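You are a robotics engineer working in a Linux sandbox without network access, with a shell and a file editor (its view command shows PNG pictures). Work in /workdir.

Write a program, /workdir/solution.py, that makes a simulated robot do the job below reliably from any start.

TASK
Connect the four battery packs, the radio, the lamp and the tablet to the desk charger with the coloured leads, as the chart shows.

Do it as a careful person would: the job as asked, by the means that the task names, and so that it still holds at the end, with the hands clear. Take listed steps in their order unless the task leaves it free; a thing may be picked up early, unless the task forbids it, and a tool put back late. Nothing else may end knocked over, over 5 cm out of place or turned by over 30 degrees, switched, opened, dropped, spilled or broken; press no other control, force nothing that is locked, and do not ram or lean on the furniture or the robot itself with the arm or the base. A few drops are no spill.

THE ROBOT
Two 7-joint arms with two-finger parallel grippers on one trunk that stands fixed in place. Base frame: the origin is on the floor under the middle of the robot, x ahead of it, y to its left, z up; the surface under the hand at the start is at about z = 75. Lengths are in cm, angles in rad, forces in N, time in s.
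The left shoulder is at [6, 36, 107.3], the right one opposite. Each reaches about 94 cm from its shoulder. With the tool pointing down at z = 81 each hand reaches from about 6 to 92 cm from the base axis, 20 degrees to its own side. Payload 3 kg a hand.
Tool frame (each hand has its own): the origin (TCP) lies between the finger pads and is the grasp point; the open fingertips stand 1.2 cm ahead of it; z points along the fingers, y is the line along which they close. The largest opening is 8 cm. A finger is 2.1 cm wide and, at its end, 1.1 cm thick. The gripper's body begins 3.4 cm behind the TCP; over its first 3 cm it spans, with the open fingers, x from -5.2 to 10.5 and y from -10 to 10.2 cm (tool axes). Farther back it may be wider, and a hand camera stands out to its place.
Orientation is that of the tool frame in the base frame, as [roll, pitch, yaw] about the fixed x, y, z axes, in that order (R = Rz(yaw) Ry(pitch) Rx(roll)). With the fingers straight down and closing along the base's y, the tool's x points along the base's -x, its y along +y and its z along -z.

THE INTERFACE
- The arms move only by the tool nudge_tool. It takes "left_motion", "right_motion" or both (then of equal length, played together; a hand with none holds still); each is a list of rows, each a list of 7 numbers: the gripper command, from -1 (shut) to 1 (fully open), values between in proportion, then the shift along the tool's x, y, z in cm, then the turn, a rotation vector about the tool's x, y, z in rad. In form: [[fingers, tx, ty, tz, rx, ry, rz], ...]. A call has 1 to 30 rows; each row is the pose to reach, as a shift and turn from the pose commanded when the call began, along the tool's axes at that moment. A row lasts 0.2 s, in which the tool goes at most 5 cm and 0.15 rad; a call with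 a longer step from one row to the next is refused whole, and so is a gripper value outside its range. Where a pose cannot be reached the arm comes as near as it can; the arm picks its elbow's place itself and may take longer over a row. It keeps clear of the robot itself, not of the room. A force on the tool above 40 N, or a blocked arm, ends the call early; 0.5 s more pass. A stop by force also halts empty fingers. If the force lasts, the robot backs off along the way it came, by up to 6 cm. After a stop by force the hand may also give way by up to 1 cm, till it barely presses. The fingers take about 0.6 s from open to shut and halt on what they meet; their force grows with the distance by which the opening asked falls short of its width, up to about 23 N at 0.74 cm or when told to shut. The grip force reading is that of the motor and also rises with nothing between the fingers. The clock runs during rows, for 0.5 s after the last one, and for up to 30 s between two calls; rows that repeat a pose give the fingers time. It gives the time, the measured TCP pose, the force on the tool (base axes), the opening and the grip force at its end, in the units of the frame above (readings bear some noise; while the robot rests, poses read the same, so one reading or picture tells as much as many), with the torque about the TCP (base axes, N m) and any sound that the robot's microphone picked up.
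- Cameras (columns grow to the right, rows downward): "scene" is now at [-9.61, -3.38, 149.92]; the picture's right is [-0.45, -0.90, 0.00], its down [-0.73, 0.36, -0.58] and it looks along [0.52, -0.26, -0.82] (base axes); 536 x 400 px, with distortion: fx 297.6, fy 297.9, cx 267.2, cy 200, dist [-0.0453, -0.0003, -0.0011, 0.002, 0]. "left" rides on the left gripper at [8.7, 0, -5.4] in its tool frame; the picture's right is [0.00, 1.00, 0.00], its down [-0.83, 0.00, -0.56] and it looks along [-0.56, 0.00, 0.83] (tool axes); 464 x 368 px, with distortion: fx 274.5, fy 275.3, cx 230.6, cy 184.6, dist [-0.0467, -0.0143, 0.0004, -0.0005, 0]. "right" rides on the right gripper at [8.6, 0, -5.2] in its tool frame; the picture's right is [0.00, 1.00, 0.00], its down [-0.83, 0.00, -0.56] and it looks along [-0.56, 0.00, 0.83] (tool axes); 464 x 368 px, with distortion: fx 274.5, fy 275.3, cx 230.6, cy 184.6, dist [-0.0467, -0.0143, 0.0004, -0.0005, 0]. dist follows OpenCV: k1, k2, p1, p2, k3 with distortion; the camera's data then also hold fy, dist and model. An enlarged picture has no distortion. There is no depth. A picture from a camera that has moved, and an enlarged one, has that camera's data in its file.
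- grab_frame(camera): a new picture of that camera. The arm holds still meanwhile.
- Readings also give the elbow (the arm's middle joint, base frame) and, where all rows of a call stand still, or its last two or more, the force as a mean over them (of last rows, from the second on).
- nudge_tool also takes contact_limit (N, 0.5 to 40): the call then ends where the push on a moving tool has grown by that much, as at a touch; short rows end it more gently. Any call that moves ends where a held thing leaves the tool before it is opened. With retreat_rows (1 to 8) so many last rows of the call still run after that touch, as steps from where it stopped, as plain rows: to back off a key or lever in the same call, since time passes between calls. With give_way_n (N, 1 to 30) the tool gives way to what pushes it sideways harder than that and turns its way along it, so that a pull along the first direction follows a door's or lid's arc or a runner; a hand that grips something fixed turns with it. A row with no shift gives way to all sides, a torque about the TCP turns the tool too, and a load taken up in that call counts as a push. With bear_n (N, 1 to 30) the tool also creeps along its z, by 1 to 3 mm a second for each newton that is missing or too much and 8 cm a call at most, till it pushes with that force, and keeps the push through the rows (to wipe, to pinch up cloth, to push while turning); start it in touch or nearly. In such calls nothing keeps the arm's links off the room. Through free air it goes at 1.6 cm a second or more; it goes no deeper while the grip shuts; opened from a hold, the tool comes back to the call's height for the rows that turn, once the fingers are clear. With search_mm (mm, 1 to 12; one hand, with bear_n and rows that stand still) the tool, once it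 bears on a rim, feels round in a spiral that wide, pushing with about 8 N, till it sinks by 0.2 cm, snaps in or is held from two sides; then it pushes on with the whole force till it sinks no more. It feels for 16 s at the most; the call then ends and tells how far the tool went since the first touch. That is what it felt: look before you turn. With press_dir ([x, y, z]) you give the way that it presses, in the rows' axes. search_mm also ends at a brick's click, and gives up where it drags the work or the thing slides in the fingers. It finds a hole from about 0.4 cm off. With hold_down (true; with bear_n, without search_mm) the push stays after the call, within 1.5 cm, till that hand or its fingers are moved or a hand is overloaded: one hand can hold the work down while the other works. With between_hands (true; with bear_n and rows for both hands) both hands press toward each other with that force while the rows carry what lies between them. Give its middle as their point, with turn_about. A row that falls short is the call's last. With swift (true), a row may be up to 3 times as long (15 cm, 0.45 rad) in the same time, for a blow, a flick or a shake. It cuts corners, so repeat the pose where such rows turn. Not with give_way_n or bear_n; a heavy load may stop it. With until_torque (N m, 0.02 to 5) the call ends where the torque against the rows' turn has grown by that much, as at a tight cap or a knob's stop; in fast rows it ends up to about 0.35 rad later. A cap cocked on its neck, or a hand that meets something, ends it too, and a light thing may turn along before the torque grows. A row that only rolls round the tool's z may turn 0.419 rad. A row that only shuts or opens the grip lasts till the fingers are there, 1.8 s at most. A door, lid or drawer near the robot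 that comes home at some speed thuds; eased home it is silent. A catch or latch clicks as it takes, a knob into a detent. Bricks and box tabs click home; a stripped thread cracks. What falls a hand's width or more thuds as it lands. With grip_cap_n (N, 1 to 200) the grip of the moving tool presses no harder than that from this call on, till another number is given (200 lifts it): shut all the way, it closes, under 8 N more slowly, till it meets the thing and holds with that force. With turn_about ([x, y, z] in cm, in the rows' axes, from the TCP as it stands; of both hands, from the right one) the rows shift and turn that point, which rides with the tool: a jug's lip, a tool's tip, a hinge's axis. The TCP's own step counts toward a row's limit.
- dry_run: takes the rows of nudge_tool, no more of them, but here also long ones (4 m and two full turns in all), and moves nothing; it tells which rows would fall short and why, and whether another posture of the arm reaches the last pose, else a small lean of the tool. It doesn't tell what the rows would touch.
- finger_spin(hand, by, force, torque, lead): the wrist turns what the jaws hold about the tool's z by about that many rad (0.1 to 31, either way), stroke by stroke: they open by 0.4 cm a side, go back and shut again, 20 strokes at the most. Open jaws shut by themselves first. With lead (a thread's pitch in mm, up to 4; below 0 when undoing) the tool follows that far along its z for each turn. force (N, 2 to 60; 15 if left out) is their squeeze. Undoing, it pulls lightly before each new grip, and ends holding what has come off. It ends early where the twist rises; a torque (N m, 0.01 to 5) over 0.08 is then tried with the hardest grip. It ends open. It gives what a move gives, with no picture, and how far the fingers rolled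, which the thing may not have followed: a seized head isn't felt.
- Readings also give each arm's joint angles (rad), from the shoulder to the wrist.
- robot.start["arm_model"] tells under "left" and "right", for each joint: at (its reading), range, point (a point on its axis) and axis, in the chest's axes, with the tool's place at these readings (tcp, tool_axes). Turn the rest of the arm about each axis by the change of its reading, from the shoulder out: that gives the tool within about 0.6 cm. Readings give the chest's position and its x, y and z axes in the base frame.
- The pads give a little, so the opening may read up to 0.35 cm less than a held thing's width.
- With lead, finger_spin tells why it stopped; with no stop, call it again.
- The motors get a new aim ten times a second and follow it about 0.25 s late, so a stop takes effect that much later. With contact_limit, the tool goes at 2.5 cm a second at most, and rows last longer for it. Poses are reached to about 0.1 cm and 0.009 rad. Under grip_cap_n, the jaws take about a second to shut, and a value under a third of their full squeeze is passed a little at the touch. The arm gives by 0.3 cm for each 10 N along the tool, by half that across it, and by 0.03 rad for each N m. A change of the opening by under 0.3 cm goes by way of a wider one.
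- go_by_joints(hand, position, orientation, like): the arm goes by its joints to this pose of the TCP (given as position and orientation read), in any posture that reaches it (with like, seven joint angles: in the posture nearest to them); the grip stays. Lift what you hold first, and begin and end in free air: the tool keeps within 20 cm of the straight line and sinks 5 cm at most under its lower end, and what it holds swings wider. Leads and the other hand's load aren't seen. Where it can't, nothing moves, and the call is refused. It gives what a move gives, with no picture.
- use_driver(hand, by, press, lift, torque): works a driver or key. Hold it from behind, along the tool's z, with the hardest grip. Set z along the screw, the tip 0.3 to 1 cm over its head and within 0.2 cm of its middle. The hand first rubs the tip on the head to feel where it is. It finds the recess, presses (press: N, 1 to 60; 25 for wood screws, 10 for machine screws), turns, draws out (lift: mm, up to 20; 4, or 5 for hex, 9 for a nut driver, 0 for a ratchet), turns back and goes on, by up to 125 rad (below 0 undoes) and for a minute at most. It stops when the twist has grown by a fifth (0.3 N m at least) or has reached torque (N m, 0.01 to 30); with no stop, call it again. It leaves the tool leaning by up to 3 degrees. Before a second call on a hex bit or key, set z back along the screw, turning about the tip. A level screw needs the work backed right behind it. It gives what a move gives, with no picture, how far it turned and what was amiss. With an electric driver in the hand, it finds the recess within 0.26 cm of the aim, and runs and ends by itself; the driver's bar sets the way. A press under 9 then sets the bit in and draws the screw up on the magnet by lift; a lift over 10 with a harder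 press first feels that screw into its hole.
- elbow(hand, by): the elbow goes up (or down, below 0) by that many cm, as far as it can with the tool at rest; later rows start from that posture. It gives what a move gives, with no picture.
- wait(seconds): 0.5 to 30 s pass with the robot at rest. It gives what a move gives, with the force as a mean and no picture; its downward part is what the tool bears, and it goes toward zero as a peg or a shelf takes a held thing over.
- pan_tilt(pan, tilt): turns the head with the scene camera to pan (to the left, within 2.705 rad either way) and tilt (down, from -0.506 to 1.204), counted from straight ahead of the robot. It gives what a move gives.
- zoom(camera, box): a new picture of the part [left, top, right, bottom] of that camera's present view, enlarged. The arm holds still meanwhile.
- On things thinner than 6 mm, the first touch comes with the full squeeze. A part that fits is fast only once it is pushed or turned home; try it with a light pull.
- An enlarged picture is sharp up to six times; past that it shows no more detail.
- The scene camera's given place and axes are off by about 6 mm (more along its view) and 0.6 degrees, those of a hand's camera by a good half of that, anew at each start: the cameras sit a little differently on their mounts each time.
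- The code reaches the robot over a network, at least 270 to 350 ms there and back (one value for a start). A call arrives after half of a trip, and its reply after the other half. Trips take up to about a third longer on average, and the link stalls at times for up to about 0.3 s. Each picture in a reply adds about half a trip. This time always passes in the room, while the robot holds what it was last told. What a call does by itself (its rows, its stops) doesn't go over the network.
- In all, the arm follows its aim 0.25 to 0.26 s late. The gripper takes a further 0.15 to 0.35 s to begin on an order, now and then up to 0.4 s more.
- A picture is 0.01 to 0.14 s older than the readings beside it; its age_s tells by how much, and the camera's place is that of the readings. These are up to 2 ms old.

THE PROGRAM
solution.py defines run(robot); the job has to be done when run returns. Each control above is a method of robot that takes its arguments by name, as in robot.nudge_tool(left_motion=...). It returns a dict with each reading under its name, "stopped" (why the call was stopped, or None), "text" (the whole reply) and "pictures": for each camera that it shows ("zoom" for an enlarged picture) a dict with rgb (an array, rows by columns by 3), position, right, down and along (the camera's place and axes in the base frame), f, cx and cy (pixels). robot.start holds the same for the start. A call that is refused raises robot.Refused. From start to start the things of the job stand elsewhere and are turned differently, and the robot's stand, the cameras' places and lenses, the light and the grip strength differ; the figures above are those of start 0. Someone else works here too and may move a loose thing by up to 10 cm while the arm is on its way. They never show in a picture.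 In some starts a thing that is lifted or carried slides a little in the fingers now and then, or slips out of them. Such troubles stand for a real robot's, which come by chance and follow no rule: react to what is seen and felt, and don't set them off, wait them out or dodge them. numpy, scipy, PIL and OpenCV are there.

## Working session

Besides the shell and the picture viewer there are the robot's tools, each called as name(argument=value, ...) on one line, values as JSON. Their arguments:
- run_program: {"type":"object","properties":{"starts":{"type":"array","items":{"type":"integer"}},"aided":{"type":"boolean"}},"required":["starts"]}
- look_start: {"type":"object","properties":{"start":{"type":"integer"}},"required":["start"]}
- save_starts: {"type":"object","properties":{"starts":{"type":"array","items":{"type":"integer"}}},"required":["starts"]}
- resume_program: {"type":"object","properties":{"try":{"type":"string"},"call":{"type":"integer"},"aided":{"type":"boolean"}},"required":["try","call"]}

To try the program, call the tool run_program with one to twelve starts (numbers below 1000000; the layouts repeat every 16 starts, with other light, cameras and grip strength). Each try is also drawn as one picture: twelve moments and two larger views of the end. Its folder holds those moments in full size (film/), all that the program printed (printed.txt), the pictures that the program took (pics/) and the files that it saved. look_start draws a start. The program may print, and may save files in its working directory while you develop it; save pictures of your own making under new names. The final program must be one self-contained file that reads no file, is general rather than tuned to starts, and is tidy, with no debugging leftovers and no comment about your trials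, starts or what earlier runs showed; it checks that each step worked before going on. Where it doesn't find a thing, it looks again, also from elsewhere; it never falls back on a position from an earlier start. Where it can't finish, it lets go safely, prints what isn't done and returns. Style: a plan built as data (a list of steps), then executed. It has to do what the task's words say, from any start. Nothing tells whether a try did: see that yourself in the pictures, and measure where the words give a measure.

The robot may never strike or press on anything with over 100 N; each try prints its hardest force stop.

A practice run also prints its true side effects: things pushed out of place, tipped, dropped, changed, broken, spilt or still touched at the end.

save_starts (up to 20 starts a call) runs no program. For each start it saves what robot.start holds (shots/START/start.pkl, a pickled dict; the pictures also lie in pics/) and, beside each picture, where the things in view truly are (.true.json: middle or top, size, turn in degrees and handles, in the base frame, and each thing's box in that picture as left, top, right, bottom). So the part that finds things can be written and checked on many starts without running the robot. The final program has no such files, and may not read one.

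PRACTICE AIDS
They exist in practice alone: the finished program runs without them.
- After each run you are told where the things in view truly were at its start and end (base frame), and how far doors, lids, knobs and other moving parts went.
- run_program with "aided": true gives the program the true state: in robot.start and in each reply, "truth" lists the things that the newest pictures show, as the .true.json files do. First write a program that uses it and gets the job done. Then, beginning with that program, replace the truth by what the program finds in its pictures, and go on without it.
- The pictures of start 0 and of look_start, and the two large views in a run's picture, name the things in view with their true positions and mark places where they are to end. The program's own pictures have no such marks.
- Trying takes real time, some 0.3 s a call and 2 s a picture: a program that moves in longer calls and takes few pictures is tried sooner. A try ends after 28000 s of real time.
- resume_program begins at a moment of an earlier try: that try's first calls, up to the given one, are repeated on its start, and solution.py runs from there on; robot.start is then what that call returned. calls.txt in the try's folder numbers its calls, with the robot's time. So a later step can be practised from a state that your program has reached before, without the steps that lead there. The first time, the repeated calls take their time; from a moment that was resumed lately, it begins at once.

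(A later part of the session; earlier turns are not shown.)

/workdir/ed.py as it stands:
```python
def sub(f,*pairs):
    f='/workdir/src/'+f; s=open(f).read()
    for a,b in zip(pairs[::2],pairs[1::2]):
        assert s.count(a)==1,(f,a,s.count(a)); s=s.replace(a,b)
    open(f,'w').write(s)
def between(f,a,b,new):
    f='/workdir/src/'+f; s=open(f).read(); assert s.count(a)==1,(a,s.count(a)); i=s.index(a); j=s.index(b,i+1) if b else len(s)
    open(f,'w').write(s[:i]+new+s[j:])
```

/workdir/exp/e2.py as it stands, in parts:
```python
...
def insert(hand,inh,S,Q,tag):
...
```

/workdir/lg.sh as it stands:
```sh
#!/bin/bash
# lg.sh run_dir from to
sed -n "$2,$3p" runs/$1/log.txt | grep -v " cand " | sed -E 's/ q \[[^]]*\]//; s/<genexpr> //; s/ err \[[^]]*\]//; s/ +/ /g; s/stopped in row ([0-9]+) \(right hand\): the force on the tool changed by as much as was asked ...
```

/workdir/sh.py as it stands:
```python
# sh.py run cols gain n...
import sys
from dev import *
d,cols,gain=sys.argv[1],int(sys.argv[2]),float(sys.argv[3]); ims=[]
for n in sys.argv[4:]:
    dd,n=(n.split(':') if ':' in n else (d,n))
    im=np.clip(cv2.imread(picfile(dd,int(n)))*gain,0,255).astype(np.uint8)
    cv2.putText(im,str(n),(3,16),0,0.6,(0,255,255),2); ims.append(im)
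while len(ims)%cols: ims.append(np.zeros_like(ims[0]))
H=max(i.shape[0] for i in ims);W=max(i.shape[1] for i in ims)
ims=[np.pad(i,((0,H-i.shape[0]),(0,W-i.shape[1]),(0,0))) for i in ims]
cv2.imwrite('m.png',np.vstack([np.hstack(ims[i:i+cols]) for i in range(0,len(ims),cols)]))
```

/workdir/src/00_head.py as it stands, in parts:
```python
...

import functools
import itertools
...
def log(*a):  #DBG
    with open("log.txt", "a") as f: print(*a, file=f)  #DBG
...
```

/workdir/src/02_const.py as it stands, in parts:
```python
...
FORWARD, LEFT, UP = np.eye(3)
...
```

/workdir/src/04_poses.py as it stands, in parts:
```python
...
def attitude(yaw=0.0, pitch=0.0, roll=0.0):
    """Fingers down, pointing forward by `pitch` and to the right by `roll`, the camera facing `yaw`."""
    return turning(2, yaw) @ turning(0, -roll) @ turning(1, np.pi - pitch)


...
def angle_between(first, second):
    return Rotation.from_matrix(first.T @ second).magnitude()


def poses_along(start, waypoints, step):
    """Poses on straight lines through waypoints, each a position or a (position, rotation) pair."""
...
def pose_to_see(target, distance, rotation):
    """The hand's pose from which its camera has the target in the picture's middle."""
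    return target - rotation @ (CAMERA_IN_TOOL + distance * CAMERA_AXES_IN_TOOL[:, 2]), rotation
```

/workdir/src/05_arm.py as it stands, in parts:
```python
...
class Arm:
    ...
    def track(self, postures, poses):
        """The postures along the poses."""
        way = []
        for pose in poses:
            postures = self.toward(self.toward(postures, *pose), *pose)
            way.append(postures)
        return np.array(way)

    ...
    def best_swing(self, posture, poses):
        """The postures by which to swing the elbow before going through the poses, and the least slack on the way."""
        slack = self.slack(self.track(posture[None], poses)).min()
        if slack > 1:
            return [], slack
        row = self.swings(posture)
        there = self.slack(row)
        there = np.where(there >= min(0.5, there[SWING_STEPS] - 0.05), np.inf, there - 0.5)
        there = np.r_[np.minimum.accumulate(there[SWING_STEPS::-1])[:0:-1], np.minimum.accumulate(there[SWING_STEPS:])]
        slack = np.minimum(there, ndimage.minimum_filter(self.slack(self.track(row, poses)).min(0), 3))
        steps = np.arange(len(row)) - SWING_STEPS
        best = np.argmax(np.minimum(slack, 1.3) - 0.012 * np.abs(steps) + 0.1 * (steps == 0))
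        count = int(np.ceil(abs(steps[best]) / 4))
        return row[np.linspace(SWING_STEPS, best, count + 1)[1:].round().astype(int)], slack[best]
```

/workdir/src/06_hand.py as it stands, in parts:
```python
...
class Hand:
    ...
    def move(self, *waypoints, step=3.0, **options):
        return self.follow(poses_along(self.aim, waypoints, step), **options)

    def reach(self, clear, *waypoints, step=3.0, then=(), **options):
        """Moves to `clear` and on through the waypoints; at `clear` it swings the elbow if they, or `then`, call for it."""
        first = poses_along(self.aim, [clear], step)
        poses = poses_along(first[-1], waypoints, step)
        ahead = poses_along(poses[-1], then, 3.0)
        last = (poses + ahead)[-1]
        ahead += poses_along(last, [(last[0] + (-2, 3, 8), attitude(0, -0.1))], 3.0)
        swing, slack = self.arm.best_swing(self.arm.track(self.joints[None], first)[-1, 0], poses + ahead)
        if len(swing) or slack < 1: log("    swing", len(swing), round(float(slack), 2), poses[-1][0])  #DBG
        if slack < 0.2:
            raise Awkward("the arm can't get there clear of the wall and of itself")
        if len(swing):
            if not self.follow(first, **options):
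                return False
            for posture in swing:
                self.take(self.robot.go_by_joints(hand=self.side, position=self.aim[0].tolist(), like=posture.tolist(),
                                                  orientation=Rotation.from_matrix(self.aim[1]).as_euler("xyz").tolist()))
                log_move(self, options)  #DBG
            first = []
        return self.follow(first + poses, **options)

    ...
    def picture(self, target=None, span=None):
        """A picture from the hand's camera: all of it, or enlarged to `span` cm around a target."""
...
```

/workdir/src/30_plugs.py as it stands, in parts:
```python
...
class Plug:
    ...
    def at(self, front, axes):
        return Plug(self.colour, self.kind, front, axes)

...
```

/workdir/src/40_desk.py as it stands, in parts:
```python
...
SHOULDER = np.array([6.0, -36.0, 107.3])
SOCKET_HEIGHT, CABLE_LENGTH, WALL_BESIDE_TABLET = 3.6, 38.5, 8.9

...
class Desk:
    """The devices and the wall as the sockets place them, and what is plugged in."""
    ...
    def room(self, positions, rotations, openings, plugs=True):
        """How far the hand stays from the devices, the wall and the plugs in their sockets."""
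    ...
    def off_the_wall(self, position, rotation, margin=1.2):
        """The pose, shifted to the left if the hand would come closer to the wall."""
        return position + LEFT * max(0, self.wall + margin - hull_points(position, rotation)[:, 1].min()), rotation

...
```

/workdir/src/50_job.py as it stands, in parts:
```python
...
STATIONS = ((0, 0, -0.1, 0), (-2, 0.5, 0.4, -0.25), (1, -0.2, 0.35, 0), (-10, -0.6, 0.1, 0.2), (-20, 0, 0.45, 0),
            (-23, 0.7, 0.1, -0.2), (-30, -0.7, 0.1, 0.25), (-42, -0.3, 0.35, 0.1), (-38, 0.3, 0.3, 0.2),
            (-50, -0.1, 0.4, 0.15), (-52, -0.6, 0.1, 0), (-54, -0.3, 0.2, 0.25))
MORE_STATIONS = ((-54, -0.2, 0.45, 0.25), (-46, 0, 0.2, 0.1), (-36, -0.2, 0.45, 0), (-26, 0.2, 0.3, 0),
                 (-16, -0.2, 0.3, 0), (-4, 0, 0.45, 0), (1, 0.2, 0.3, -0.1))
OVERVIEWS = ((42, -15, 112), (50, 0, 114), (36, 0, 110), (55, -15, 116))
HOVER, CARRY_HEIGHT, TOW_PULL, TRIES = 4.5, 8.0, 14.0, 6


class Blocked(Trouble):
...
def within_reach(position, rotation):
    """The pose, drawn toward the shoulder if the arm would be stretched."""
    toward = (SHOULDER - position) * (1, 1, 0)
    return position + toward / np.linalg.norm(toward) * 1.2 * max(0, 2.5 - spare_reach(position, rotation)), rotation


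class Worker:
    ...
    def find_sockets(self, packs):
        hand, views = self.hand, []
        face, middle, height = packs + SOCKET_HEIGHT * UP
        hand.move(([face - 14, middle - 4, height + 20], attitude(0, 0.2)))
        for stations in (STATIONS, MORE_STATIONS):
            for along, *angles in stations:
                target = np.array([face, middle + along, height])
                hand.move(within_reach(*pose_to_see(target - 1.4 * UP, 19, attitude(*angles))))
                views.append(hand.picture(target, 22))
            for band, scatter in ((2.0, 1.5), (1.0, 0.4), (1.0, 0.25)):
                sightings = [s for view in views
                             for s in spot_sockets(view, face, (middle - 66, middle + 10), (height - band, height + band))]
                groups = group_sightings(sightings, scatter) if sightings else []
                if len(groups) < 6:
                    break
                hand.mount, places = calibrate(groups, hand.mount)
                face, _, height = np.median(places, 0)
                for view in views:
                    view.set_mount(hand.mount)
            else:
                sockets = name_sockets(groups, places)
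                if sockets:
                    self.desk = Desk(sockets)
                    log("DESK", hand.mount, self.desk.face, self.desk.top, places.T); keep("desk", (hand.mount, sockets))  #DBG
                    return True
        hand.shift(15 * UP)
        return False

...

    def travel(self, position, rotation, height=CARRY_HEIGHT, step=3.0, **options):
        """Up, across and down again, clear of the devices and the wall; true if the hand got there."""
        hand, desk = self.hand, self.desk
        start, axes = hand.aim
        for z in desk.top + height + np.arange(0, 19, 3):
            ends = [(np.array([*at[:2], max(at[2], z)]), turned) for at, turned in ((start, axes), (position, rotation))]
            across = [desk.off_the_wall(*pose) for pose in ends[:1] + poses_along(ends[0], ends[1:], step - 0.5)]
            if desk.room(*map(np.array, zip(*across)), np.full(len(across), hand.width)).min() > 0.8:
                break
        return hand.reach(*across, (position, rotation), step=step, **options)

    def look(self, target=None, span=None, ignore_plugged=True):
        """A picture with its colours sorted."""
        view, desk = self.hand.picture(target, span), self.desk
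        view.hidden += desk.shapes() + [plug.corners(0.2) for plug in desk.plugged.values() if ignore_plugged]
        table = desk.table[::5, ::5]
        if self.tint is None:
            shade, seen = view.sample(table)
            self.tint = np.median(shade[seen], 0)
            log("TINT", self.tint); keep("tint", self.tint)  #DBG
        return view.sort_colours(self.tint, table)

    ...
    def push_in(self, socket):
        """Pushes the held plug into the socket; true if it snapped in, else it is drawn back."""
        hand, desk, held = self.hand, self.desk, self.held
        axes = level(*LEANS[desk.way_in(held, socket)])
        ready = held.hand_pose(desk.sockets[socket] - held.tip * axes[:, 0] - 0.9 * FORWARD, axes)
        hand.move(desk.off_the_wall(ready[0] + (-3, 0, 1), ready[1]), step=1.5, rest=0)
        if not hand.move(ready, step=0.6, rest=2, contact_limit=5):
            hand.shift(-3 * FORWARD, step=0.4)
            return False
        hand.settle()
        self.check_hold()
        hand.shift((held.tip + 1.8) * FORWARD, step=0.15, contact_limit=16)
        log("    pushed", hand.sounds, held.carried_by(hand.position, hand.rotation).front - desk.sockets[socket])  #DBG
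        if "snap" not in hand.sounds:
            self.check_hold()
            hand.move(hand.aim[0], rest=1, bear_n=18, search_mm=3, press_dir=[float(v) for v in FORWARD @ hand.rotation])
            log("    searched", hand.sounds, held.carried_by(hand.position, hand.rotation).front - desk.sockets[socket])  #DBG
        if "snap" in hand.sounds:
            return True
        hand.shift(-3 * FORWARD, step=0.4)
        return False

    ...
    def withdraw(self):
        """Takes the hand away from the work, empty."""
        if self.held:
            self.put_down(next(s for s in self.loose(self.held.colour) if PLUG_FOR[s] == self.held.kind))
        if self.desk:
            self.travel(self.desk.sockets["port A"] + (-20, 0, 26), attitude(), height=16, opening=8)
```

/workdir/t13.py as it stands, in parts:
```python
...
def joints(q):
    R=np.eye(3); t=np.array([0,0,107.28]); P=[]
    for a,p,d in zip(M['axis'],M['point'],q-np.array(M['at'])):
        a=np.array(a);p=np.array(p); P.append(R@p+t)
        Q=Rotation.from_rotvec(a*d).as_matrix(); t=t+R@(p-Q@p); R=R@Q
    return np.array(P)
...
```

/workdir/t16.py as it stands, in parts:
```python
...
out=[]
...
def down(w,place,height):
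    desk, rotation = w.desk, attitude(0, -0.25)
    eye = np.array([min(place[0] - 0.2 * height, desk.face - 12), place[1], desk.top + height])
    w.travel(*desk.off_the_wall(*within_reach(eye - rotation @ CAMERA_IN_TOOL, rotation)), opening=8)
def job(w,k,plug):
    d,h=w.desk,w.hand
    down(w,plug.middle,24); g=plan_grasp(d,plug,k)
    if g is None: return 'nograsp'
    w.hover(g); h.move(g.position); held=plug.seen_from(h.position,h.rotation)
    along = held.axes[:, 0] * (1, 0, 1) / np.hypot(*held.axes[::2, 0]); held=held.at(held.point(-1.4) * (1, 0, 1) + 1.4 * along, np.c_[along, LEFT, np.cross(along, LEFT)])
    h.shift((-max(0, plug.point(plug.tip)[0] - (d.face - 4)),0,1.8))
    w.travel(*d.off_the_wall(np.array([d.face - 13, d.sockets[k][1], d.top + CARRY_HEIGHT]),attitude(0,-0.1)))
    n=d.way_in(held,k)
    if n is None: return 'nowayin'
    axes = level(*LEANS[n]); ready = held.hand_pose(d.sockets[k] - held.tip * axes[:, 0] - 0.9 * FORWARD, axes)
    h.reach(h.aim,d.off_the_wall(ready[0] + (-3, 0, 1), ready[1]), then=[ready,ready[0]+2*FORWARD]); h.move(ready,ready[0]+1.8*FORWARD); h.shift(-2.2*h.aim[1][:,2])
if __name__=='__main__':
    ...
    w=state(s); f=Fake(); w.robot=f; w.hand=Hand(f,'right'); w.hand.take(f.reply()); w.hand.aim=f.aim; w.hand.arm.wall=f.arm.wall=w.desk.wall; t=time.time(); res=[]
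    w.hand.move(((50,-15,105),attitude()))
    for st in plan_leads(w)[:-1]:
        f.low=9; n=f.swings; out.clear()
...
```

```bash
cd /workdir && python - <<'E'
from ed import *
sub('06_hand.py','''        ahead = poses_along(poses[-1], then, 3.0)
        last = (poses + ahead)[-1]
        ahead += poses_along(last, [(last[0] + (-2, 3, 8), attitude(0, -0.1))], 3.0)
        swing, slack = self.arm.best_swing(self.arm.track(self.joints[None], first)[-1, 0], poses + ahead)
''','''        swing, slack = self.arm.best_swing(self.arm.track(self.joints[None], first)[-1, 0], poses + poses_along(poses[-1], then, 3.0))
''')
between('50_job.py','    def travel(self','    def look(self','''    def upright(self, position):
        """A pose near this place, in the open and with the wrist well bent, from which the arm can go anywhere."""
        x, y, z = position
        return self.desk.off_the_wall(np.array([min(x, self.desk.face - 13), y, max(z, self.desk.top + CARRY_HEIGHT)]), UPRIGHT)

    def travel(self, position, rotation, step=3.0, then=(), **options):
        """Up, across and down again, clear of the devices and the wall; true if the hand got there."""
        hand, desk = self.hand, self.desk
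        legs = [((position, rotation), [*then, self.upright(position)])]
        if angle_between(hand.aim[1], UPRIGHT) > 0.3:
            legs.insert(0, (self.upright(hand.aim[0]), ()))
        for goal, later in legs:
            for z in desk.top + CARRY_HEIGHT + np.arange(0, 19, 3):
                ends = [(np.array([*at[:2], max(at[2], z)]), turned) for at, turned in (hand.aim, goal)]
                across = [desk.off_the_wall(*pose) for pose in ends[:1] + poses_along(ends[0], ends[1:], step - 0.5)]
                if desk.room(*map(np.array, zip(*across)), np.full(len(across), hand.width)).min() > 0.8:
                    break
            if not hand.reach(*across, goal, step=step, then=later, **options):
                return False
        return True

''')
sub('50_job.py','''HOVER, CARRY_HEIGHT, TOW_PULL, TRIES = 4.5, 8.0, 14.0, 6
''','''HOVER, CARRY_HEIGHT, TOW_PULL, TRIES = 4.5, 8.0, 14.0, 6
UPRIGHT = attitude(0, -0.1)
''','''attitude(), height=16, opening=8)''','''attitude(), opening=8)''',
'''        hand.move(([face - 14, middle - 4, height + 20], attitude(0, 0.2)))
''','''        hand.arm.wall = middle - WALL_BESIDE_PACKS
        hand.reach(hand.aim, (np.array([face - 14, middle - 4, height + 20]), attitude(0, 0.2)))
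''','''                hand.move(within_reach(*pose_to_see(target - 1.4 * UP, 19, attitude(*angles))))
                views.append(hand.picture(target, 22))
''','''                pose = within_reach(*pose_to_see(target - 1.4 * UP, 19, attitude(*angles)))
                with contextlib.suppress(Awkward):
                    hand.reach(hand.aim, pose, then=[(pose[0] + 4 * LEFT, UPRIGHT)])
                    views.append(hand.picture(target, 22))
''','''                    self.desk = Desk(sockets)
''','''                    self.desk = Desk(sockets)
                    hand.arm.wall = self.desk.wall
''','''        hand.move(desk.off_the_wall(ready[0] + (-3, 0, 1), ready[1]), step=1.5, rest=0)
''','''        hand.reach(hand.aim, desk.off_the_wall(ready[0] + (-3, 0, 1), ready[1]), step=1.5, rest=0,
                   then=[ready, ready[0] + 2 * FORWARD, self.upright(ready[0])])
''')
sub('00_head.py','import functools','import contextlib\nimport functools')
sub('40_desk.py','SOCKET_HEIGHT, CABLE_LENGTH, WALL_BESIDE_TABLET = 3.6, 38.5, 8.9','SOCKET_HEIGHT, CABLE_LENGTH, WALL_BESIDE_TABLET, WALL_BESIDE_PACKS = 3.6, 38.5, 8.9, 68.0')
s=open('t16.py').read()
s=s.replace("then=[ready,ready[0]+2*FORWARD])","then=[ready,ready[0]+2*FORWARD,w.upright(ready[0])])")
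s=s.replace("    w.hand.move(((50,-15,105),attitude()))\n","""    h=w.hand; h.move(((42,-15,112),attitude())); d=w.desk; face,middle,height=d.face,d.sockets['pack 1'][1]-5.1,78.6
    h.reach(h.aim,(np.array([face - 14, middle - 4, height + 20]), attitude(0, 0.2)))
    for n,(along,*angles) in enumerate(STATIONS+MORE_STATIONS*(len(sys.argv)>2)):
        pose = within_reach(*pose_to_see(np.array([face, middle + along, height]) - 1.4 * UP, 19, attitude(*angles))); f.low=9
        try: h.reach(h.aim, pose, then=[(pose[0] + 4 * LEFT, UPRIGHT)])
        except Awkward: res.append(f'station {n} '+out[-1])
        if f.low<0.7: res.append(f'station {n} {f.low:.2f}')
    w.travel(d.sockets["port A"] + (18-30,-1, 15+22), attitude(0,.5)); res.append(f.swings)
    for y in np.linspace(d.wall + 14, d.edge - 14, 3): down(w,np.array([face-13,y,75]),30)
""")
open('t16.py','w').write(s)
E
(python t16.py "range(0,8)" > /tmp/a.txt 2>&1 & python t16.py "range(8,16)" > /tmp/b.txt 2>&1; wait); cat /tmp/a.txt /tmp/b.txt | cut -c1-400
```

```text
0 swings 12 dev 0.54 23 [4]
1 swings 17 dev 0.98 29 [4, 'port 1: nograsp 1.32']
2 swings 7 dev 0.88 19 [0, 'radio: nograsp 1.70', 'tablet: nowayin 1.85']
3 swings 27 dev 0.68 23 [10, 'port 3:  0.75']
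4 swings 6 dev 0.71 19 [0]
5 swings 7 dev 0.81 18 [0, 'radio: nograsp 2.21']
6 swings 11 dev 0.69 15 [0]
7 swings 26 dev 0.94 24 [10]
8 swings 16 dev 0.85 21 [5]
9 swings 9 dev 0.88 22 [0]
10 swings 36 dev 0.59 25 [10, 'pack 4:  0.70', 'pack 4:  0.70', 'port 3:  0.56', 'radio: nograsp 1.36']
11 swings 9 dev 0.91 22 [0, 'radio: nograsp 2.29']
12 swings 13 dev 0.43 21 [4]
13 swings 8 dev 0.72 18 [2, 'pack 3: nowayin 1.37', 'radio: nograsp 1.80']
14 swings 14 dev 0.92 24 [5, 'lamp:  0.63']
15 swings 10 dev 0.83 15 [0]
```

```bash
cd /workdir && sed -i 's|count = int(np.ceil(abs(steps\[best\]) / 4))|count = int(np.ceil(abs(steps[best]) / 3))|' src/05_arm.py; grep -h CHECK runs/021_start13/log.txt | head -14 | cut -c1-150; grep -n -B2 "CHECK pack 1" runs/021_start13/log.txt | grep -v CHECK | head -6 | cut -c1-150; echo; for s in 1 2 3 5 7 10 13 14; do grep -h -B2 "better grip\|isn't seen" runs/021_start$s/log.txt | grep -E "held|patch" | sed -E 's/\[ */[/g; s/ +/ /g; s/\[[0-9. -]*\] ypr//g' | tr '\n' ' ' | sed 's/ held/\n&/g' | cut -c1-150 | sed "s/^/$s/"; echo; done | grep held
```

```text
CHECK pack 1 blue round [76.49 13.8  78.62] ypr [0. 0. 0.] m0.00 [0. 0. 0.]
CHECK pack 2 black round [76.43 10.36 78.62] ypr [ 0.02 -0.   -0.  ] m0.00 [-0.07 -0.03 -0.  ]
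CHECK pack 3 red round [76.49  6.98 78.63] ypr [ 0. -0. -0.] m0.00 [-0.   -0.01 -0.  ]
CHECK pack 4 yellow round [76.49  3.58 78.64] ypr [-0.  0. -0.] m0.00 [0. 0. 0.]
CHECK pack 1 blue round [76.5  13.79 78.62] ypr [ 0.01 -0.    0.  ] m0.45 [ 0.01 -0.01 -0.  ]
CHECK pack 2 black round [76.56 10.37 78.62] ypr [ 0.01 -0.    0.  ] m0.43 [ 0.07 -0.02 -0.  ]
CHECK pack 3 red round [76.56  6.98 78.63] ypr [0. 0. 0.] m0.44 [ 0.07 -0.    0.  ]
CHECK pack 4 yellow round [76.47  3.59 78.64] ypr [-0.01 -0.   -0.  ] m0.45 [-0.02  0.01 -0.  ]
CHECK pack 1 blue round [76.49 13.8  78.62] ypr [0. 0. 0.] m0.00 [0. 0. 0.]
CHECK pack 2 black round [76.49 10.39 78.62] ypr [0. 0. 0.] m0.00 [0. 0. 0.]
CHECK pack 3 red round [76.49  6.98 78.63] ypr [0. 0. 0.] m0.00 [0. 0. 0.]
CHECK pack 4 yellow round [76.49  3.58 78.64] ypr [0. 0. 0.] m0.00 [0. 0. 0.]
CHECK port 1 black round [76.55 -4.36 78.66] ypr [-0.03  0.    0.  ] m0.58 [0.07 0.06 0.  ]
CHECK port 2 blue round [76.58 -7.29 78.66] ypr [-0.  0.  0.] m0.61 [0.11 0.03 0.  ]
681-    843s inspect [65.14  1.39 91.63] [-0.   -0.01 -0.24] err [-0.16 -0.04  0.  ] F [0.3, 0.9, 0.4] w 8.0 q [0.6, 0.8, -0.0, 1.3, 0.2, 1.3, 0.5]  [
682-    PIC 67 look
--
687-    846s inspect [70.04  8.8  92.93] [ 0.   -0.01  0.11] err [-0.25  0.11  0.3 ] F [0.1, -0.6, 0.5] w 8.0 q [0.7, 0.9, -0.1, 1.2, 0.0, 1.0, 0.6]  
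688-    PIC 68 look
--

1 held orange small  [0. 0.69 -0. ] m0.00 -> orange small  [0. 0.73 -0. ] m0.75 by [0.02 0.01 -0.09]  patch 0.41 lean 0 
1 held orange small  [-0. 0.65 -0. ] m0.00 -> orange small  [-0.01 0.73 -0. ] m0.74 by [0.02 0.01 -0.11]  patch 0.39 lean 0 
1 held orange flat  [-0. -0.14 0.01] m0.00 -> orange flat  [-0.02 -0.14 0.01] m0.74 by [0.04 0.04 -0.03]  patch 0.37 lean 0 
2 held orange flat  [0. -0.13 0.01] m0.00 -> orange flat  [0. -0.14 0.01] m0.00 by [-0. -0. -0.] 
2 held green flat  [-0.01 0.44 0. ] m0.00 -> green flat  [-0.01 0.49 -0. ] m0.91 by [0.06 0.01 0. ]  patch 0.34 lean 0 
3 held orange small  [0. 0.66 0. ] m0.00 -> orange small  [0.01 0.69 0. ] m0.96 by [0.01 -0. -0.13]  patch 0.33 lean 0 
3 held red round  [0. 0.32 0.01] m0.00 -> red round  [0. 0.41 0. ] m0.88 by [0.03 0. -0.1 ]  patch 0.14 lean 0 
3 held green flat  [0. 0.46 0. ] m0.00 -> green flat  [0. 0.62 0. ] m0.90 by [0.01 -0. -0.23]  patch 0.29 lean 0 
3 held green small  [-0. 0.67 -0.01] m0.00 -> green small  [-0. 0.71 -0.01] m0.95 by [0.01 -0. -0.07]  patch 0.41 lean 4 
5 held yellow round  [0.01 0.61 0.01] m0.00 -> yellow round  [0.01 0.61 0.01] m0.90 by [0. 0. 0.01]  patch 0.27 lean None 
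5 held black round  [-0. 0.29 -0. ] m0.00 -> black round  [-0. 0.37 -0. ] m0.97 by [-0. 0.01 -0.08]  patch 0.36 lean 0 
5 held green small  [0. -0.14 0. ] m0.00 -> green small  [0.01 -0.12 0. ] m0.59 by [0.04 -0.01 0.02] 
7 held yellow round  [0. 0.49 0.01] m0.00 -> yellow round  [0.01 0.67 0.01] m0.88 by [-0.03 -0.02 -0.21]  patch 0.22 lean 0 
7 held green small  [0. 0.67 0. ] m0.00 -> green small  [0.01 0.8 0.01] m0.93 by [-0. -0.01 -0.23]  patch 0.28 lean 4 
10 held green small  [-0. 0.66 0. ] m0.00 -> green small  [-0. 0.74 -0. ] m0.89 by [-0.02 -0. -0.18]  patch 0.37 lean 4 
10 held green small  [-0. 0.67 -0. ] m0.00 -> green small  [-0.01 0.73 -0. ] m0.92 by [0. 0. -0.16]  patch 0.42 lean 4 
10 held green small  [-0. 0.71 0. ] m0.00 -> green small  [-0.01 0.76 -0. ] m0.90 by [0. 0.01 -0.15]  patch 0.28 lean 4 
10 held green small  [-0. 0.66 0. ] m0.00 -> green small  [-0.02 0.72 -0. ] m0.90 by [0.08 0.01 -0.14]  patch 0.39 lean 4 
13 held red round  [-0. 0.31 0. ] m0.00 -> red round  [-0.02 0.46 -0.01] m0.82 by [0.02 0.03 -0.5 ]  patch 0.33 lean 0 
14 held green flat  [0.01 0.66 0.01] m0.00 -> green flat  [-0.01 0.75 -0.01] m0.91 by [0.1 0.04 -0.07]  patch 0.27 lean 0 
```

```bash
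cd /workdir && ./lg.sh 021_start10 270 392 180 | grep -vE "cable \[|found|look_down|settle|let_go"
```

```text
 PIC 29 look
 grasp red round [57.45 1.4 75.51] ypr [-0.81 -0.01 0.08] m0.92 ([0.15, 0.48, -0.15, 1.85, 0.0, 2.0, -0.6], 2.35)
 276s hover [55.67 1.96 81.79] [-0.65 -0.16 0.48] F [-0.2, 0.7, -0.3] w 3.61 
 PIC 30 look
 second look red round [57.46 1.4 75.52] ypr [-0.79 0.02 0.13] m0.92 red round [57.44 1.42 75.5] ypr [-0.78 0.08 0.16] m0.92
 grasp red round [57.46 1.4 75.52] ypr [-0.79 0.02 0.13] m0.92 ([0.15, 0.48, -0.15, 2.05, 0.0, 1.2, -0.3], 2.32)
 280s close_on [55.66 2.4 78.69] [-0.65 -0.15 0.48] F [0.2, 1.4, -0.1] w 2.79 
 282s close_on [55.62 2.39 77.16] [-0.65 -0.15 0.48] F [-0.2, 0.4, 0.2] w 2.79 
 touch off [0.03 0.01 0.04]
 285s close_on [55.64 2.38 76.98] [-0.64 -0.14 0.48] F [0.3, -1.1, -1.2] w 1.42 
 288s close_on [55.62 2.38 77.03] [-0.64 -0.14 0.48] F [0.2, -0.1, 3.1] w 1.0 
 290s pick [54.99 2.28 78.79] [-0.64 -0.14 0.48] F [-0.5, -0.2, 0.4] w 1.0 
 296s carry [50.83 -4.2 83.18] [-0.23 -0.01 0.12] F [1.7, 0.9, -1.0] w 0.97 TOUCH 11
TROUBLE the lead or the hand caught on something
 298s put_down [50.36 -4.94 83.18] [-0.15 -0.01 0.23] F [2.3, 1.9, -0.5] w 0.98 TOUCH 4 
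 303s put_down [50.3 -5.01 77.44] [-0.14 -0.01 0.25] F [1.3, 0.7, -0.5] w 0.93 TOUCH 21
STEP deliver port 4 red misses 0
 PIC 31 look
 grasp red round [52.02 -5.5 75.58] ypr [-0.32 0. -0.11] m0.91 ([0.0, 0.35, 0.0, 1.85, 0.0, 1.2, 0.0], 0.0)
 315s hover [50.27 -4.86 81.22] [-0.32 -0. 0.35] F [-0.3, -0.1, 0.4] w 2.24 
 PIC 32 look
 second look red round [52.03 -5.48 75.65] ypr [-0.32 0.02 -0.22] m0.85 red round [52.02 -5.47 75.68] ypr [-0.32 0.01 -0.32] m0.87
 grasp red round [52.03 -5.48 75.65] ypr [-0.32 0.02 -0.22] m0.85 ([0.0, 0.35, 0.0, 1.85, 0.0, 1.2, 0.0], 0.0)
 318s close_on [50.26 -4.92 78.05] [-0.32 -0. 0.35] F [-0.8, 0.2, 0.7] w 2.24 
 321s close_on [50.25 -4.91 76.6] [-0.32 -0. 0.35] F [-0.6, 0.7, 0.2] w 2.24 
 touch off [-0.02 -0.02 0.]
 323s close_on [50.25 -4.91 76.61] [-0.32 -0. 0.35] F [0.4, 0.6, 0.4] w 1.34 
 325s close_on [50.25 -4.91 76.61] [-0.32 -0. 0.35] F [-0.7, -0.7, -0.2] w 2.37 
TROUBLE the fingers don't hold it alone
STEP deliver port 4 red misses 1
 PIC 33 look
 grasp red round [51.99 -5.58 75.58] ypr [-0.43 0. -0.11] m0.92 ([0.0, 0.48, 0.0, 2.05, 0.0, 2.0, -0.6], 1.84)
 333s hover [49.92 -5.28 81.27] [-0.43 -0. 0.48] F [0.2, -0.8, 0.0] w 3.11 
 PIC 34 look
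 second look red round [51.96 -5.58 75.67] ypr [-0.43 0.05 -0.2] m0.88 red round [51.95 -5.56 75.66] ypr [-0.42 0.1 -0.27] m0.89
 grasp red round [51.96 -5.58 75.67] ypr [-0.43 0.05 -0.2] m0.88 ([0.0, 0.48, 0.0, 2.05, 0.0, 2.0, -0.6], 1.84)
 336s close_on [49.87 -5.39 78.2] [-0.43 -0. 0.48] F [0.9, -0.3, 0.0] w 3.11 
 339s close_on [49.86 -5.29 76.69] [-0.43 -0. 0.48] F [0.4, -0.5, -0.2] w 3.11 
 touch off [0.01 -0.02 0.03]
 342s close_on [49.86 -5.29 76.7] [-0.43 -0. 0.48] F [0.7, -0.5, 0.1] w 1.35 
 344s close_on [49.85 -5.29 76.7] [-0.43 -0. 0.48] F [-0.1, 0.0, -0.5] w 2.33 
TROUBLE the fingers don't hold it alone
 PIC 35 look
 drag 3.1500000000000004 [47.94 -4.16 76.56] -> [46.43 -11.08 75.01] 0.93 0.7
 352s hover [47.99 -4.24 81.21] [-0.03 -0. 0.3] F [-0.8, -0.6, -0.8] w 1.57 
 354s close_on [47.98 -4.22 78.13] [-0.03 -0. 0.3] F [0.1, -0.8, -0.1] w 1.57 
 357s close_on [47.94 -4.11 76.84] [-0.03 -0. 0.3] F [-0.5, -0.4, 1.1] w 1.57 TOUCH 8 
 touch off [-0. 0.05 0.35]
 359s close_on [47.93 -4.1 76.86] [-0.03 0. 0.3] F [-0.8, 0.0, 0.0] w 0.18 
 364s drag_out [46.51 -11.27 77.77] [0.94 0. 0.01] F [-0.4, -0.5, 0.3] w 0.0 STOP 13 the held thing left the tool; the commanded pose is now the measured one 
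 365s drag_out [46.53 -11.27 77.01] [0.94 0. 0.01] F [0.7, -0.3, 0.4] w 0.0 
STEP deliver port 4 red misses 2
 PIC 36 look
 grasp red round [49.6 -8.52 75.59] ypr [-0.15 0.01 -0.13] m0.91 ([0.0, 0.35, 0.0, 1.85, 0.0, 1.2, 0.3], 2.07)
 377s hover [47.71 -8.07 81.12] [-0.15 0. 0.35] F [-0.4, 0.0, 0.0] w 2.27 
 PIC 37 look
 second look red round [49.58 -8.5 75.69] ypr [-0.15 0.04 -0.24] m0.87 red round [49.56 -8.5 75.71] ypr [-0.15 0.07 -0.34] m0.89
 grasp red round [49.58 -8.5 75.69] ypr [-0.15 0.04 -0.24] m0.87 ([0.0, 0.35, 0.0, 1.85, 0.0, 1.2, 0.3], 2.07)
 381s close_on [47.74 -7.98 78.11] [-0.15 0. 0.35] F [0.1, -0.1, 0.0] w 2.27 
 384s close_on [47.79 -7.93 76.65] [-0.15 0. 0.35] F [0.1, 0.5, 0.0] w 2.27 
 touch off [-0.01 -0.01 -0.07]
 387s close_on [47.79 -7.94 76.53] [-0.15 0. 0.35] F [0.7, -0.1, -0.1] w 1.39 
 389s close_on [47.79 -7.94 76.54] [-0.15 0. 0.35] F [0.4, 0.1, 0.5] w 2.36 
TROUBLE the fingers don't hold it alone
STEP deliver port 4 red misses 3
 PIC 38 look
 grasp red round [49.6 -8.27 75.59] ypr [-0.15 0.01 -0.12] m0.91 ([0.0, 0.35, 0.0, 1.85, 0.0, 1.2, 0.3], 1.03)
 397s hover [47.79 -7.67 81.09] [-0.15 -0. 0.35] F [0.5, 0.2, -0.4] w 2.25 
 PIC 39 look
 second look red round [49.58 -8.26 75.7] ypr [-0.16 0.05 -0.24] m0.87 red round [49.56 -8.25 75.71] ypr [-0.15 0.08 -0.33] m0.89
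 grasp red round [49.58 -8.26 75.7] ypr [-0.16 0.05 -0.24] m0.87 ([0.0, 0.35, 0.0, 1.85, 0.0, 1.2, 0.3], 1.03)
 401s close_on [47.8 -7.72 78.09] [-0.15 -0. 0.35] F [-0.7, 0.3, 0.2] w 2.25 
 404s close_on [47.79 -7.71 76.67] [-0.15 -0. 0.35] F [-0.3, -0.8, 0.4] w 2.25 
 touch off [0.03 0.05 -0.11]
 407s close_on [47.83 -7.62 76.52] [-0.16 -0. 0.35] F [-0.1, -0.2, 1.2] w 1.37 
 409s close_on [47.83 -7.62 76.52] [-0.16 -0. 0.35] F [0.7, -0.3, 0.3] w 2.37 
TROUBLE the fingers don't hold it alone
 PIC 40 look
```

```bash
cd /workdir && python sh.py 021_start10 3 1.4 29 31 32 37 021_start13:68 021_start13:69
```

```text
(no output)
```

View /workdir/m.png

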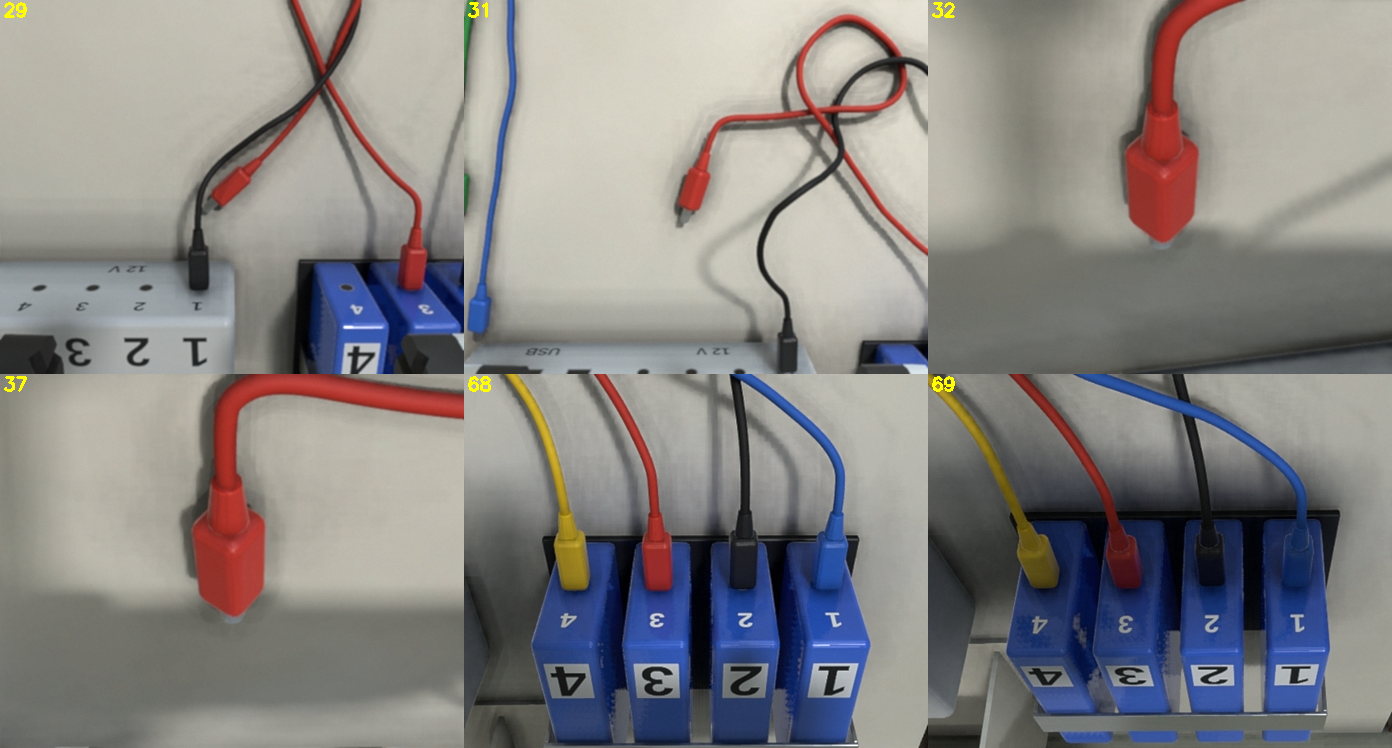

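```bash
cd /workdir && cat > st.py <<'E'
import sys,glob,re,collections,numpy as np
R=collections.defaultdict(list); T=collections.Counter()
for f in sorted(glob.glob(f'runs/{sys.argv[1]}_start*/log.txt')):
    L=open(f).read().split('\n')
    for i,l in enumerate(L):
        if l.startswith('STEP'): sock=' '.join(l.split()[2:-3])
        if l.startswith('TROUBLE'): T[l[8:]]+=1
        if l.startswith('    held'): kind=l.split()[2]
        if l.startswith('    patch'): p=float(l.split()[1])
        if l.startswith('    pushed'):
            v=np.array(re.findall(r'\[([-\d. e]+)\]$',l)[0].split(),float); r='snap' if 'snap' in l else 'fail'; v2=v
            for m in L[i+1:i+4]:
                if m.startswith('    searched'): r='search' if 'snap' in m else 'fail'; v2=np.array(re.findall(r'\[([-\d. e]+)\]$',m)[0].split(),float)
            R[kind].append((r,p,*v,*v2))
            if r=='fail' or len(sys.argv)>2 and r=='search': print(f.split('/')[1],i,sock,r,p,v,v2)
for k,v in R.items():
    print(k,collections.Counter(x[0] for x in v))
    for r in ('snap','search'):
        a=np.array([x[1:] for x in v if x[0]==r])
        if len(a): print('   ',r,'patch',np.percentile(a[:,0],[0,25,50]).round(2),'mean',a[:,1:].mean(0).round(2),'sd',a[:,1:].std(0).round(2))
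print(dict(T))
E
python st.py 021; ./lg.sh 021_start2 462 474 170 | grep -vE "found|settle"; ./lg.sh 021_start5 730 740 170 | grep -vE "found|settle"; ./lg.sh 021_start2 625 633 170| grep -vE "found|settle"; ./lg.sh 021_start14 627 635 170| grep -vE "found|settle"
```

```text
021_start1 1056 pack 2 fail 1.3 [-0.49 -0.02  0.04] [-0.51 -0.04  0.09]
021_start10 521 port 2 fail 0.76 [-0.87  0.15  0.11] [-0.22  0.01 -0.2 ]
021_start14 330 port 4 fail 0.48 [-1.    0.01 -0.14] [-0.39 -0.05 -0.38]
021_start14 342 port 4 fail 0.5 [-0.92  0.05 -0.04] [-0.35 -0.03 -0.47]
round Counter({'snap': 58, 'search': 6, 'fail': 4})
    snap patch [0.44 0.79 0.98] mean [ 0.01 -0.01 -0.1   0.01 -0.01 -0.1 ] sd [0.09 0.03 0.09 0.09 0.03 0.09]
    search patch [0.53 0.71 0.84] mean [-0.98  0.14  0.03 -0.05 -0.02 -0.17] sd [0.16 0.09 0.06 0.08 0.03 0.24]
flat Counter({'snap': 21, 'search': 3})
    snap patch [0.5  0.69 0.73] mean [-0.01  0.   -0.05 -0.01  0.   -0.05] sd [0.14 0.04 0.06 0.14 0.04 0.06]
    search patch [0.69 0.81 0.93] mean [-0.81 -0.01  0.07  0.13  0.01 -0.02] sd [0.   0.02 0.01 0.09 0.02 0.19]
small Counter({'snap': 23, 'search': 2})
    snap patch [0.42 0.48 0.57] mean [-0.05 -0.01 -0.06 -0.05 -0.01 -0.06] sd [0.11 0.03 0.07 0.11 0.03 0.07]
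    search patch [0.45 0.46 0.47] mean [-0.38 -0.07  0.03 -0.02 -0.06 -0.03] sd [0.24 0.05 0.1  0.06 0.02 0.01]
{'the lead or the hand caught on something': 15, 'something is under the fingers': 10, "in drag the hand didn't get over the plug": 4, "the plug lies out of the hand's reach": 5, "in drag the fingers don't hold it alone": 2, "the hand didn't get over the plug": 7, 'the plug needs a better grip': 18, "the fingers don't hold it alone": 7, "the plug didn't snap in": 1, "the plug isn't seen between the fingers": 2}
 second look orange flat [60.27 -39.46 75.51] ypr [0.27 0.02 0.04] m0.94 orange flat [60.27 -39.46 75.5] ypr [0.27 0.03 0.06] m0.94
 grasp orange flat [60.27 -39.46 75.51] ypr [0.27 0.02 0.04] m0.94 ([0.15, 0.0, 0.0, 2.3, 0.0, 1.2, -0.3], 1.33)
 551s close_on [58.27 -40.57 77.77] [0.42 0.01 -0.] F [-0.2, 0.5, 0.6] w 3.08 
 554s close_on [58.29 -40.57 76.39] [0.42 0.01 -0.] F [0.9, -0.4, 0.1] w 3.08 
 touch off [-0.05 0.03 -0.06]
 558s close_on [58.18 -40.45 76.26] [0.42 -0. -0.] F [-0.7, 0.2, 0.6] w 1.48 
 559s pick [58.25 -40.49 78.08] [0.42 -0. -0.] F [0.4, -0.5, -1.5] w 1.48 
 570s carry [58.62 -22.01 83.05] [0. -0.01 0.15] F [0.5, 0.4, 0.2] w 1.48 
 PIC 48 look
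 held orange flat [61.04 -22. 82.65] ypr [0. -0.13 0.01] m0.00 -> orange flat [61.03 -22. 82.65] ypr [0. -0.14 0.01] m0.00 by [-0. -0. -0.]
TROUBLE the plug isn't seen between the fingers
 574s put_down [58.39 -22.07 78.68] [0. -0. 0.02] F [0.3, -0.1, 0.0] w 1.48 
 874s close_on [52.91 -47.19 78.29] [0.36 0. 0.01] F [-0.5, -0.6, -0.4] w 2.47 
 876s close_on [53.1 -47.11 76.83] [0.36 0. 0.01] F [0.8, -0.2, 1.3] w 2.47 
 touch off [-0.06 -0.05 -0.04]
 880s close_on [52.73 -47.21 76.7] [0.36 -0. 0.] F [-0.8, -0.1, 0.1] w 1.19 
 882s pick [52.69 -47.31 78.46] [0.36 -0. 0.] F [-1.3, -0.1, 0.4] w 1.19 
 892s carry [48.47 -63.4 82.75] [0. -0. 0.15] F [-1.1, 1.0, -0.3] w 1.33 ['heard: pop']
 PIC 72 look
 held green small [51. -63.39 81.84] ypr [0. -0.14 0.] m0.00 -> green small [51.04 -63.4 81.86] ypr [0.01 -0.12 0.] m0.59 by [0.04 -0.01 0.02]
TROUBLE the plug isn't seen between the fingers
 896s put_down [47.82 -61.79 78.65] [0. -0. 0.01] F [-1.1, -0.1, -0.2] w 1.33 
 PIC 66 look
 second look green flat [63.01 -29.98 75.71] ypr [0.07 0.13 0.15] m0.86 green flat [62.97 -29.99 75.72] ypr [0.07 0.2 0.32] m0.91
 grasp green flat [62.97 -29.99 75.72] ypr [0.07 0.2 0.32] m0.91 ([0.0, 0.35, 0.0, 1.85, 0.0, 1.2, 0.0], 0.08)
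 806s close_on [61.12 -30.12 78.34] [0.07 -0. 0.35] F [1.5, 0.4, 0.4] w 2.8 
 808s close_on [61.2 -30.11 76.85] [0.07 -0. 0.35] F [-1.2, 0.0, 0.2] w 2.8 
 touch off [0.05 0. 0.02]
 811s close_on [61.2 -30.11 76.85] [0.07 -0. 0.35] F [0.2, -0.9, -0.1] w 0.83 
 813s close_on [61.2 -30.1 76.85] [0.07 -0. 0.35] F [1.4, -0.4, 0.1] w 2.62 
TROUBLE the fingers don't hold it alone
 second look green flat [44.34 -18.24 75.52] ypr [0.34 0.16 -0.07] m0.69 green flat [44.18 -18.32 75.48] ypr [0.31 0.48 -0.23] m0.87
 grasp green flat [44.18 -18.32 75.48] ypr [0.31 0.48 -0.23] m0.87 ([0.0, 0.35, 0.0, 1.85, 0.0, 1.2, 0.3], 0.18)
 810s close_on [42.43 -18.57 78.53] [0.31 -0. 0.35] F [-0.1, 0.7, 0.6] w 2.86 
 813s close_on [42.47 -18.5 77.05] [0.31 -0. 0.35] F [-0.4, -0.7, 0.5] w 2.86 
 touch off [-0.03 -0.02 -0.05]
 817s close_on [42.43 -18.57 76.91] [0.3 0. 0.36] F [-0.3, -0.5, 0.6] w 1.71 
 819s close_on [42.43 -18.57 76.91] [0.3 0. 0.36] F [0.6, 0.5, -0.9] w 2.71 
TROUBLE the fingers don't hold it alone
```

```bash
cd /workdir && python sh.py 021_start2 3 1.4 48 65 66 021_start5:70 021_start5:71 021_start5:72;  ./lg.sh 021_start2 596 612 170 | grep -vE "found|settle|close_on"; ./lg.sh 021_start1 1046 1062 170 | grep -vE "found|settle"
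```

```text
 second look green flat [64.4 -35.31 75.45] ypr [-0.63 -0.01 0.04] m0.94 green flat [64.41 -35.31 75.45] ypr [-0.63 -0.02 0.04] m0.94
 grasp green flat [64.4 -35.31 75.45] ypr [-0.63 -0.01 0.04] m0.94 ([0.0, 0.35, 0.08, 1.85, 0.0, 1.2, 0.0], 0.75)
 touch off [-0.03 0.02 0.02]
 776s pick [62.89 -34.15 78.59] [-0.64 0.08 0.35] F [0.2, -0.1, -0.5] w 1.48 
 grasp green small [60.45 -38.01 75.47] ypr [-0.47 0. 0.] m0.00 ([0.0, 0.55, 0.0, 2.05, 0.0, 1.2, 0.3], 2.91)
 782s carry [58.55 -27.87 83.05] [-0.01 -0. -0.1] F [-0.3, -0.4, -0.4] w 1.48 
 PIC 64 look
 held green flat [59.64 -27.87 80.95] ypr [-0.01 0.44 0.] m0.00 -> green flat [59.7 -27.86 80.93] ypr [-0.01 0.49 -0.] m0.91 by [0.06 0.01 0.]
 patch 0.34 lean 0
TROUBLE the plug needs a better grip
 787s put_down [61.32 -30.1 79.12] [-0.01 0. 0.39] F [0.1, 0.5, 0.3] w 1.48 
 790s put_down [61.3 -29.98 76.87] [-0.01 0. 0.39] F [0.3, -0.8, 0.3] w 1.48 TOUCH 9 
 touch off [0.04 0.03 0.]
 1176s close_on [38.02 -24.38 76.63] [-2.08 -0. 0.35] F [0.4, -0.3, -1.6] w 0.98 ['hardest press of base, trunk or arm so far: 80 N']
 1178s pick [37.98 -24.45 78.38] [-2.08 -0. 0.34] F [0.3, 0.2, -0.3] w 0.98 ['hardest press of base, trunk or arm so far: 80 N']
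 1191s carry [43.49 0.45 83.19] [-0. -0. -0.09] F [0.6, -0.3, 0.6] w 0.98 ['hardest press of base, trunk or arm so far: 80 N']
 PIC 108 look
 held black round [44.79 0.45 81.5] ypr [-0. 0.35 0.] m0.00 -> black round [44.85 0.45 81.62] ypr [-0. 0.36 0.] m0.94 by [0.02 -0. 0.13]
 patch 1.3 lean 0
 1193s push_in [49.89 0.4 80.69] [-0. -0.01 0.28] F [-1.0, -0.8, 0.5] w 0.98 ['hardest press of base, trunk or arm so far: 80 N']
 1196s push_in [52.9 0.39 79.73] [-0. -0.01 0.28] F [-0.4, -0.2, 0.3] w 0.98 ['hardest press of base, trunk or arm so far: 80 N']
 1201s push_in [54.2 0.35 79.68] [-0. 0. 0.26] F [-1.7, -0.3, 0.8] w 0.98 TOUCH 15['hardest press of base, trunk or arm so far: 80 N']
 pushed [] [-0.49 -0.02 0.04]
 1210s push_in [54.23 0.36 79.8] [-0.01 0.02 0.21] F [-1.3, -0.8, -0.6] w 0.98 STOP 2 it sank and bears again, or is held from two sides; the commanded pose is now t ['th
 searched [] [-0.51 -0.04 0.09]
 1212s push_in [51.3 0.44 79.69] [-0.01 0.02 0.21] F [0.0, 0.3, -0.1] w 0.98 ['hardest press of base, trunk or arm so far: 80 N']
 1218s carry [43.57 0.39 82.94] [0.01 0. -0.09] F [0.4, 0.1, 0.3] w 0.98 ['hardest press of base, trunk or arm so far: 80 N']
 PIC 109 look
```

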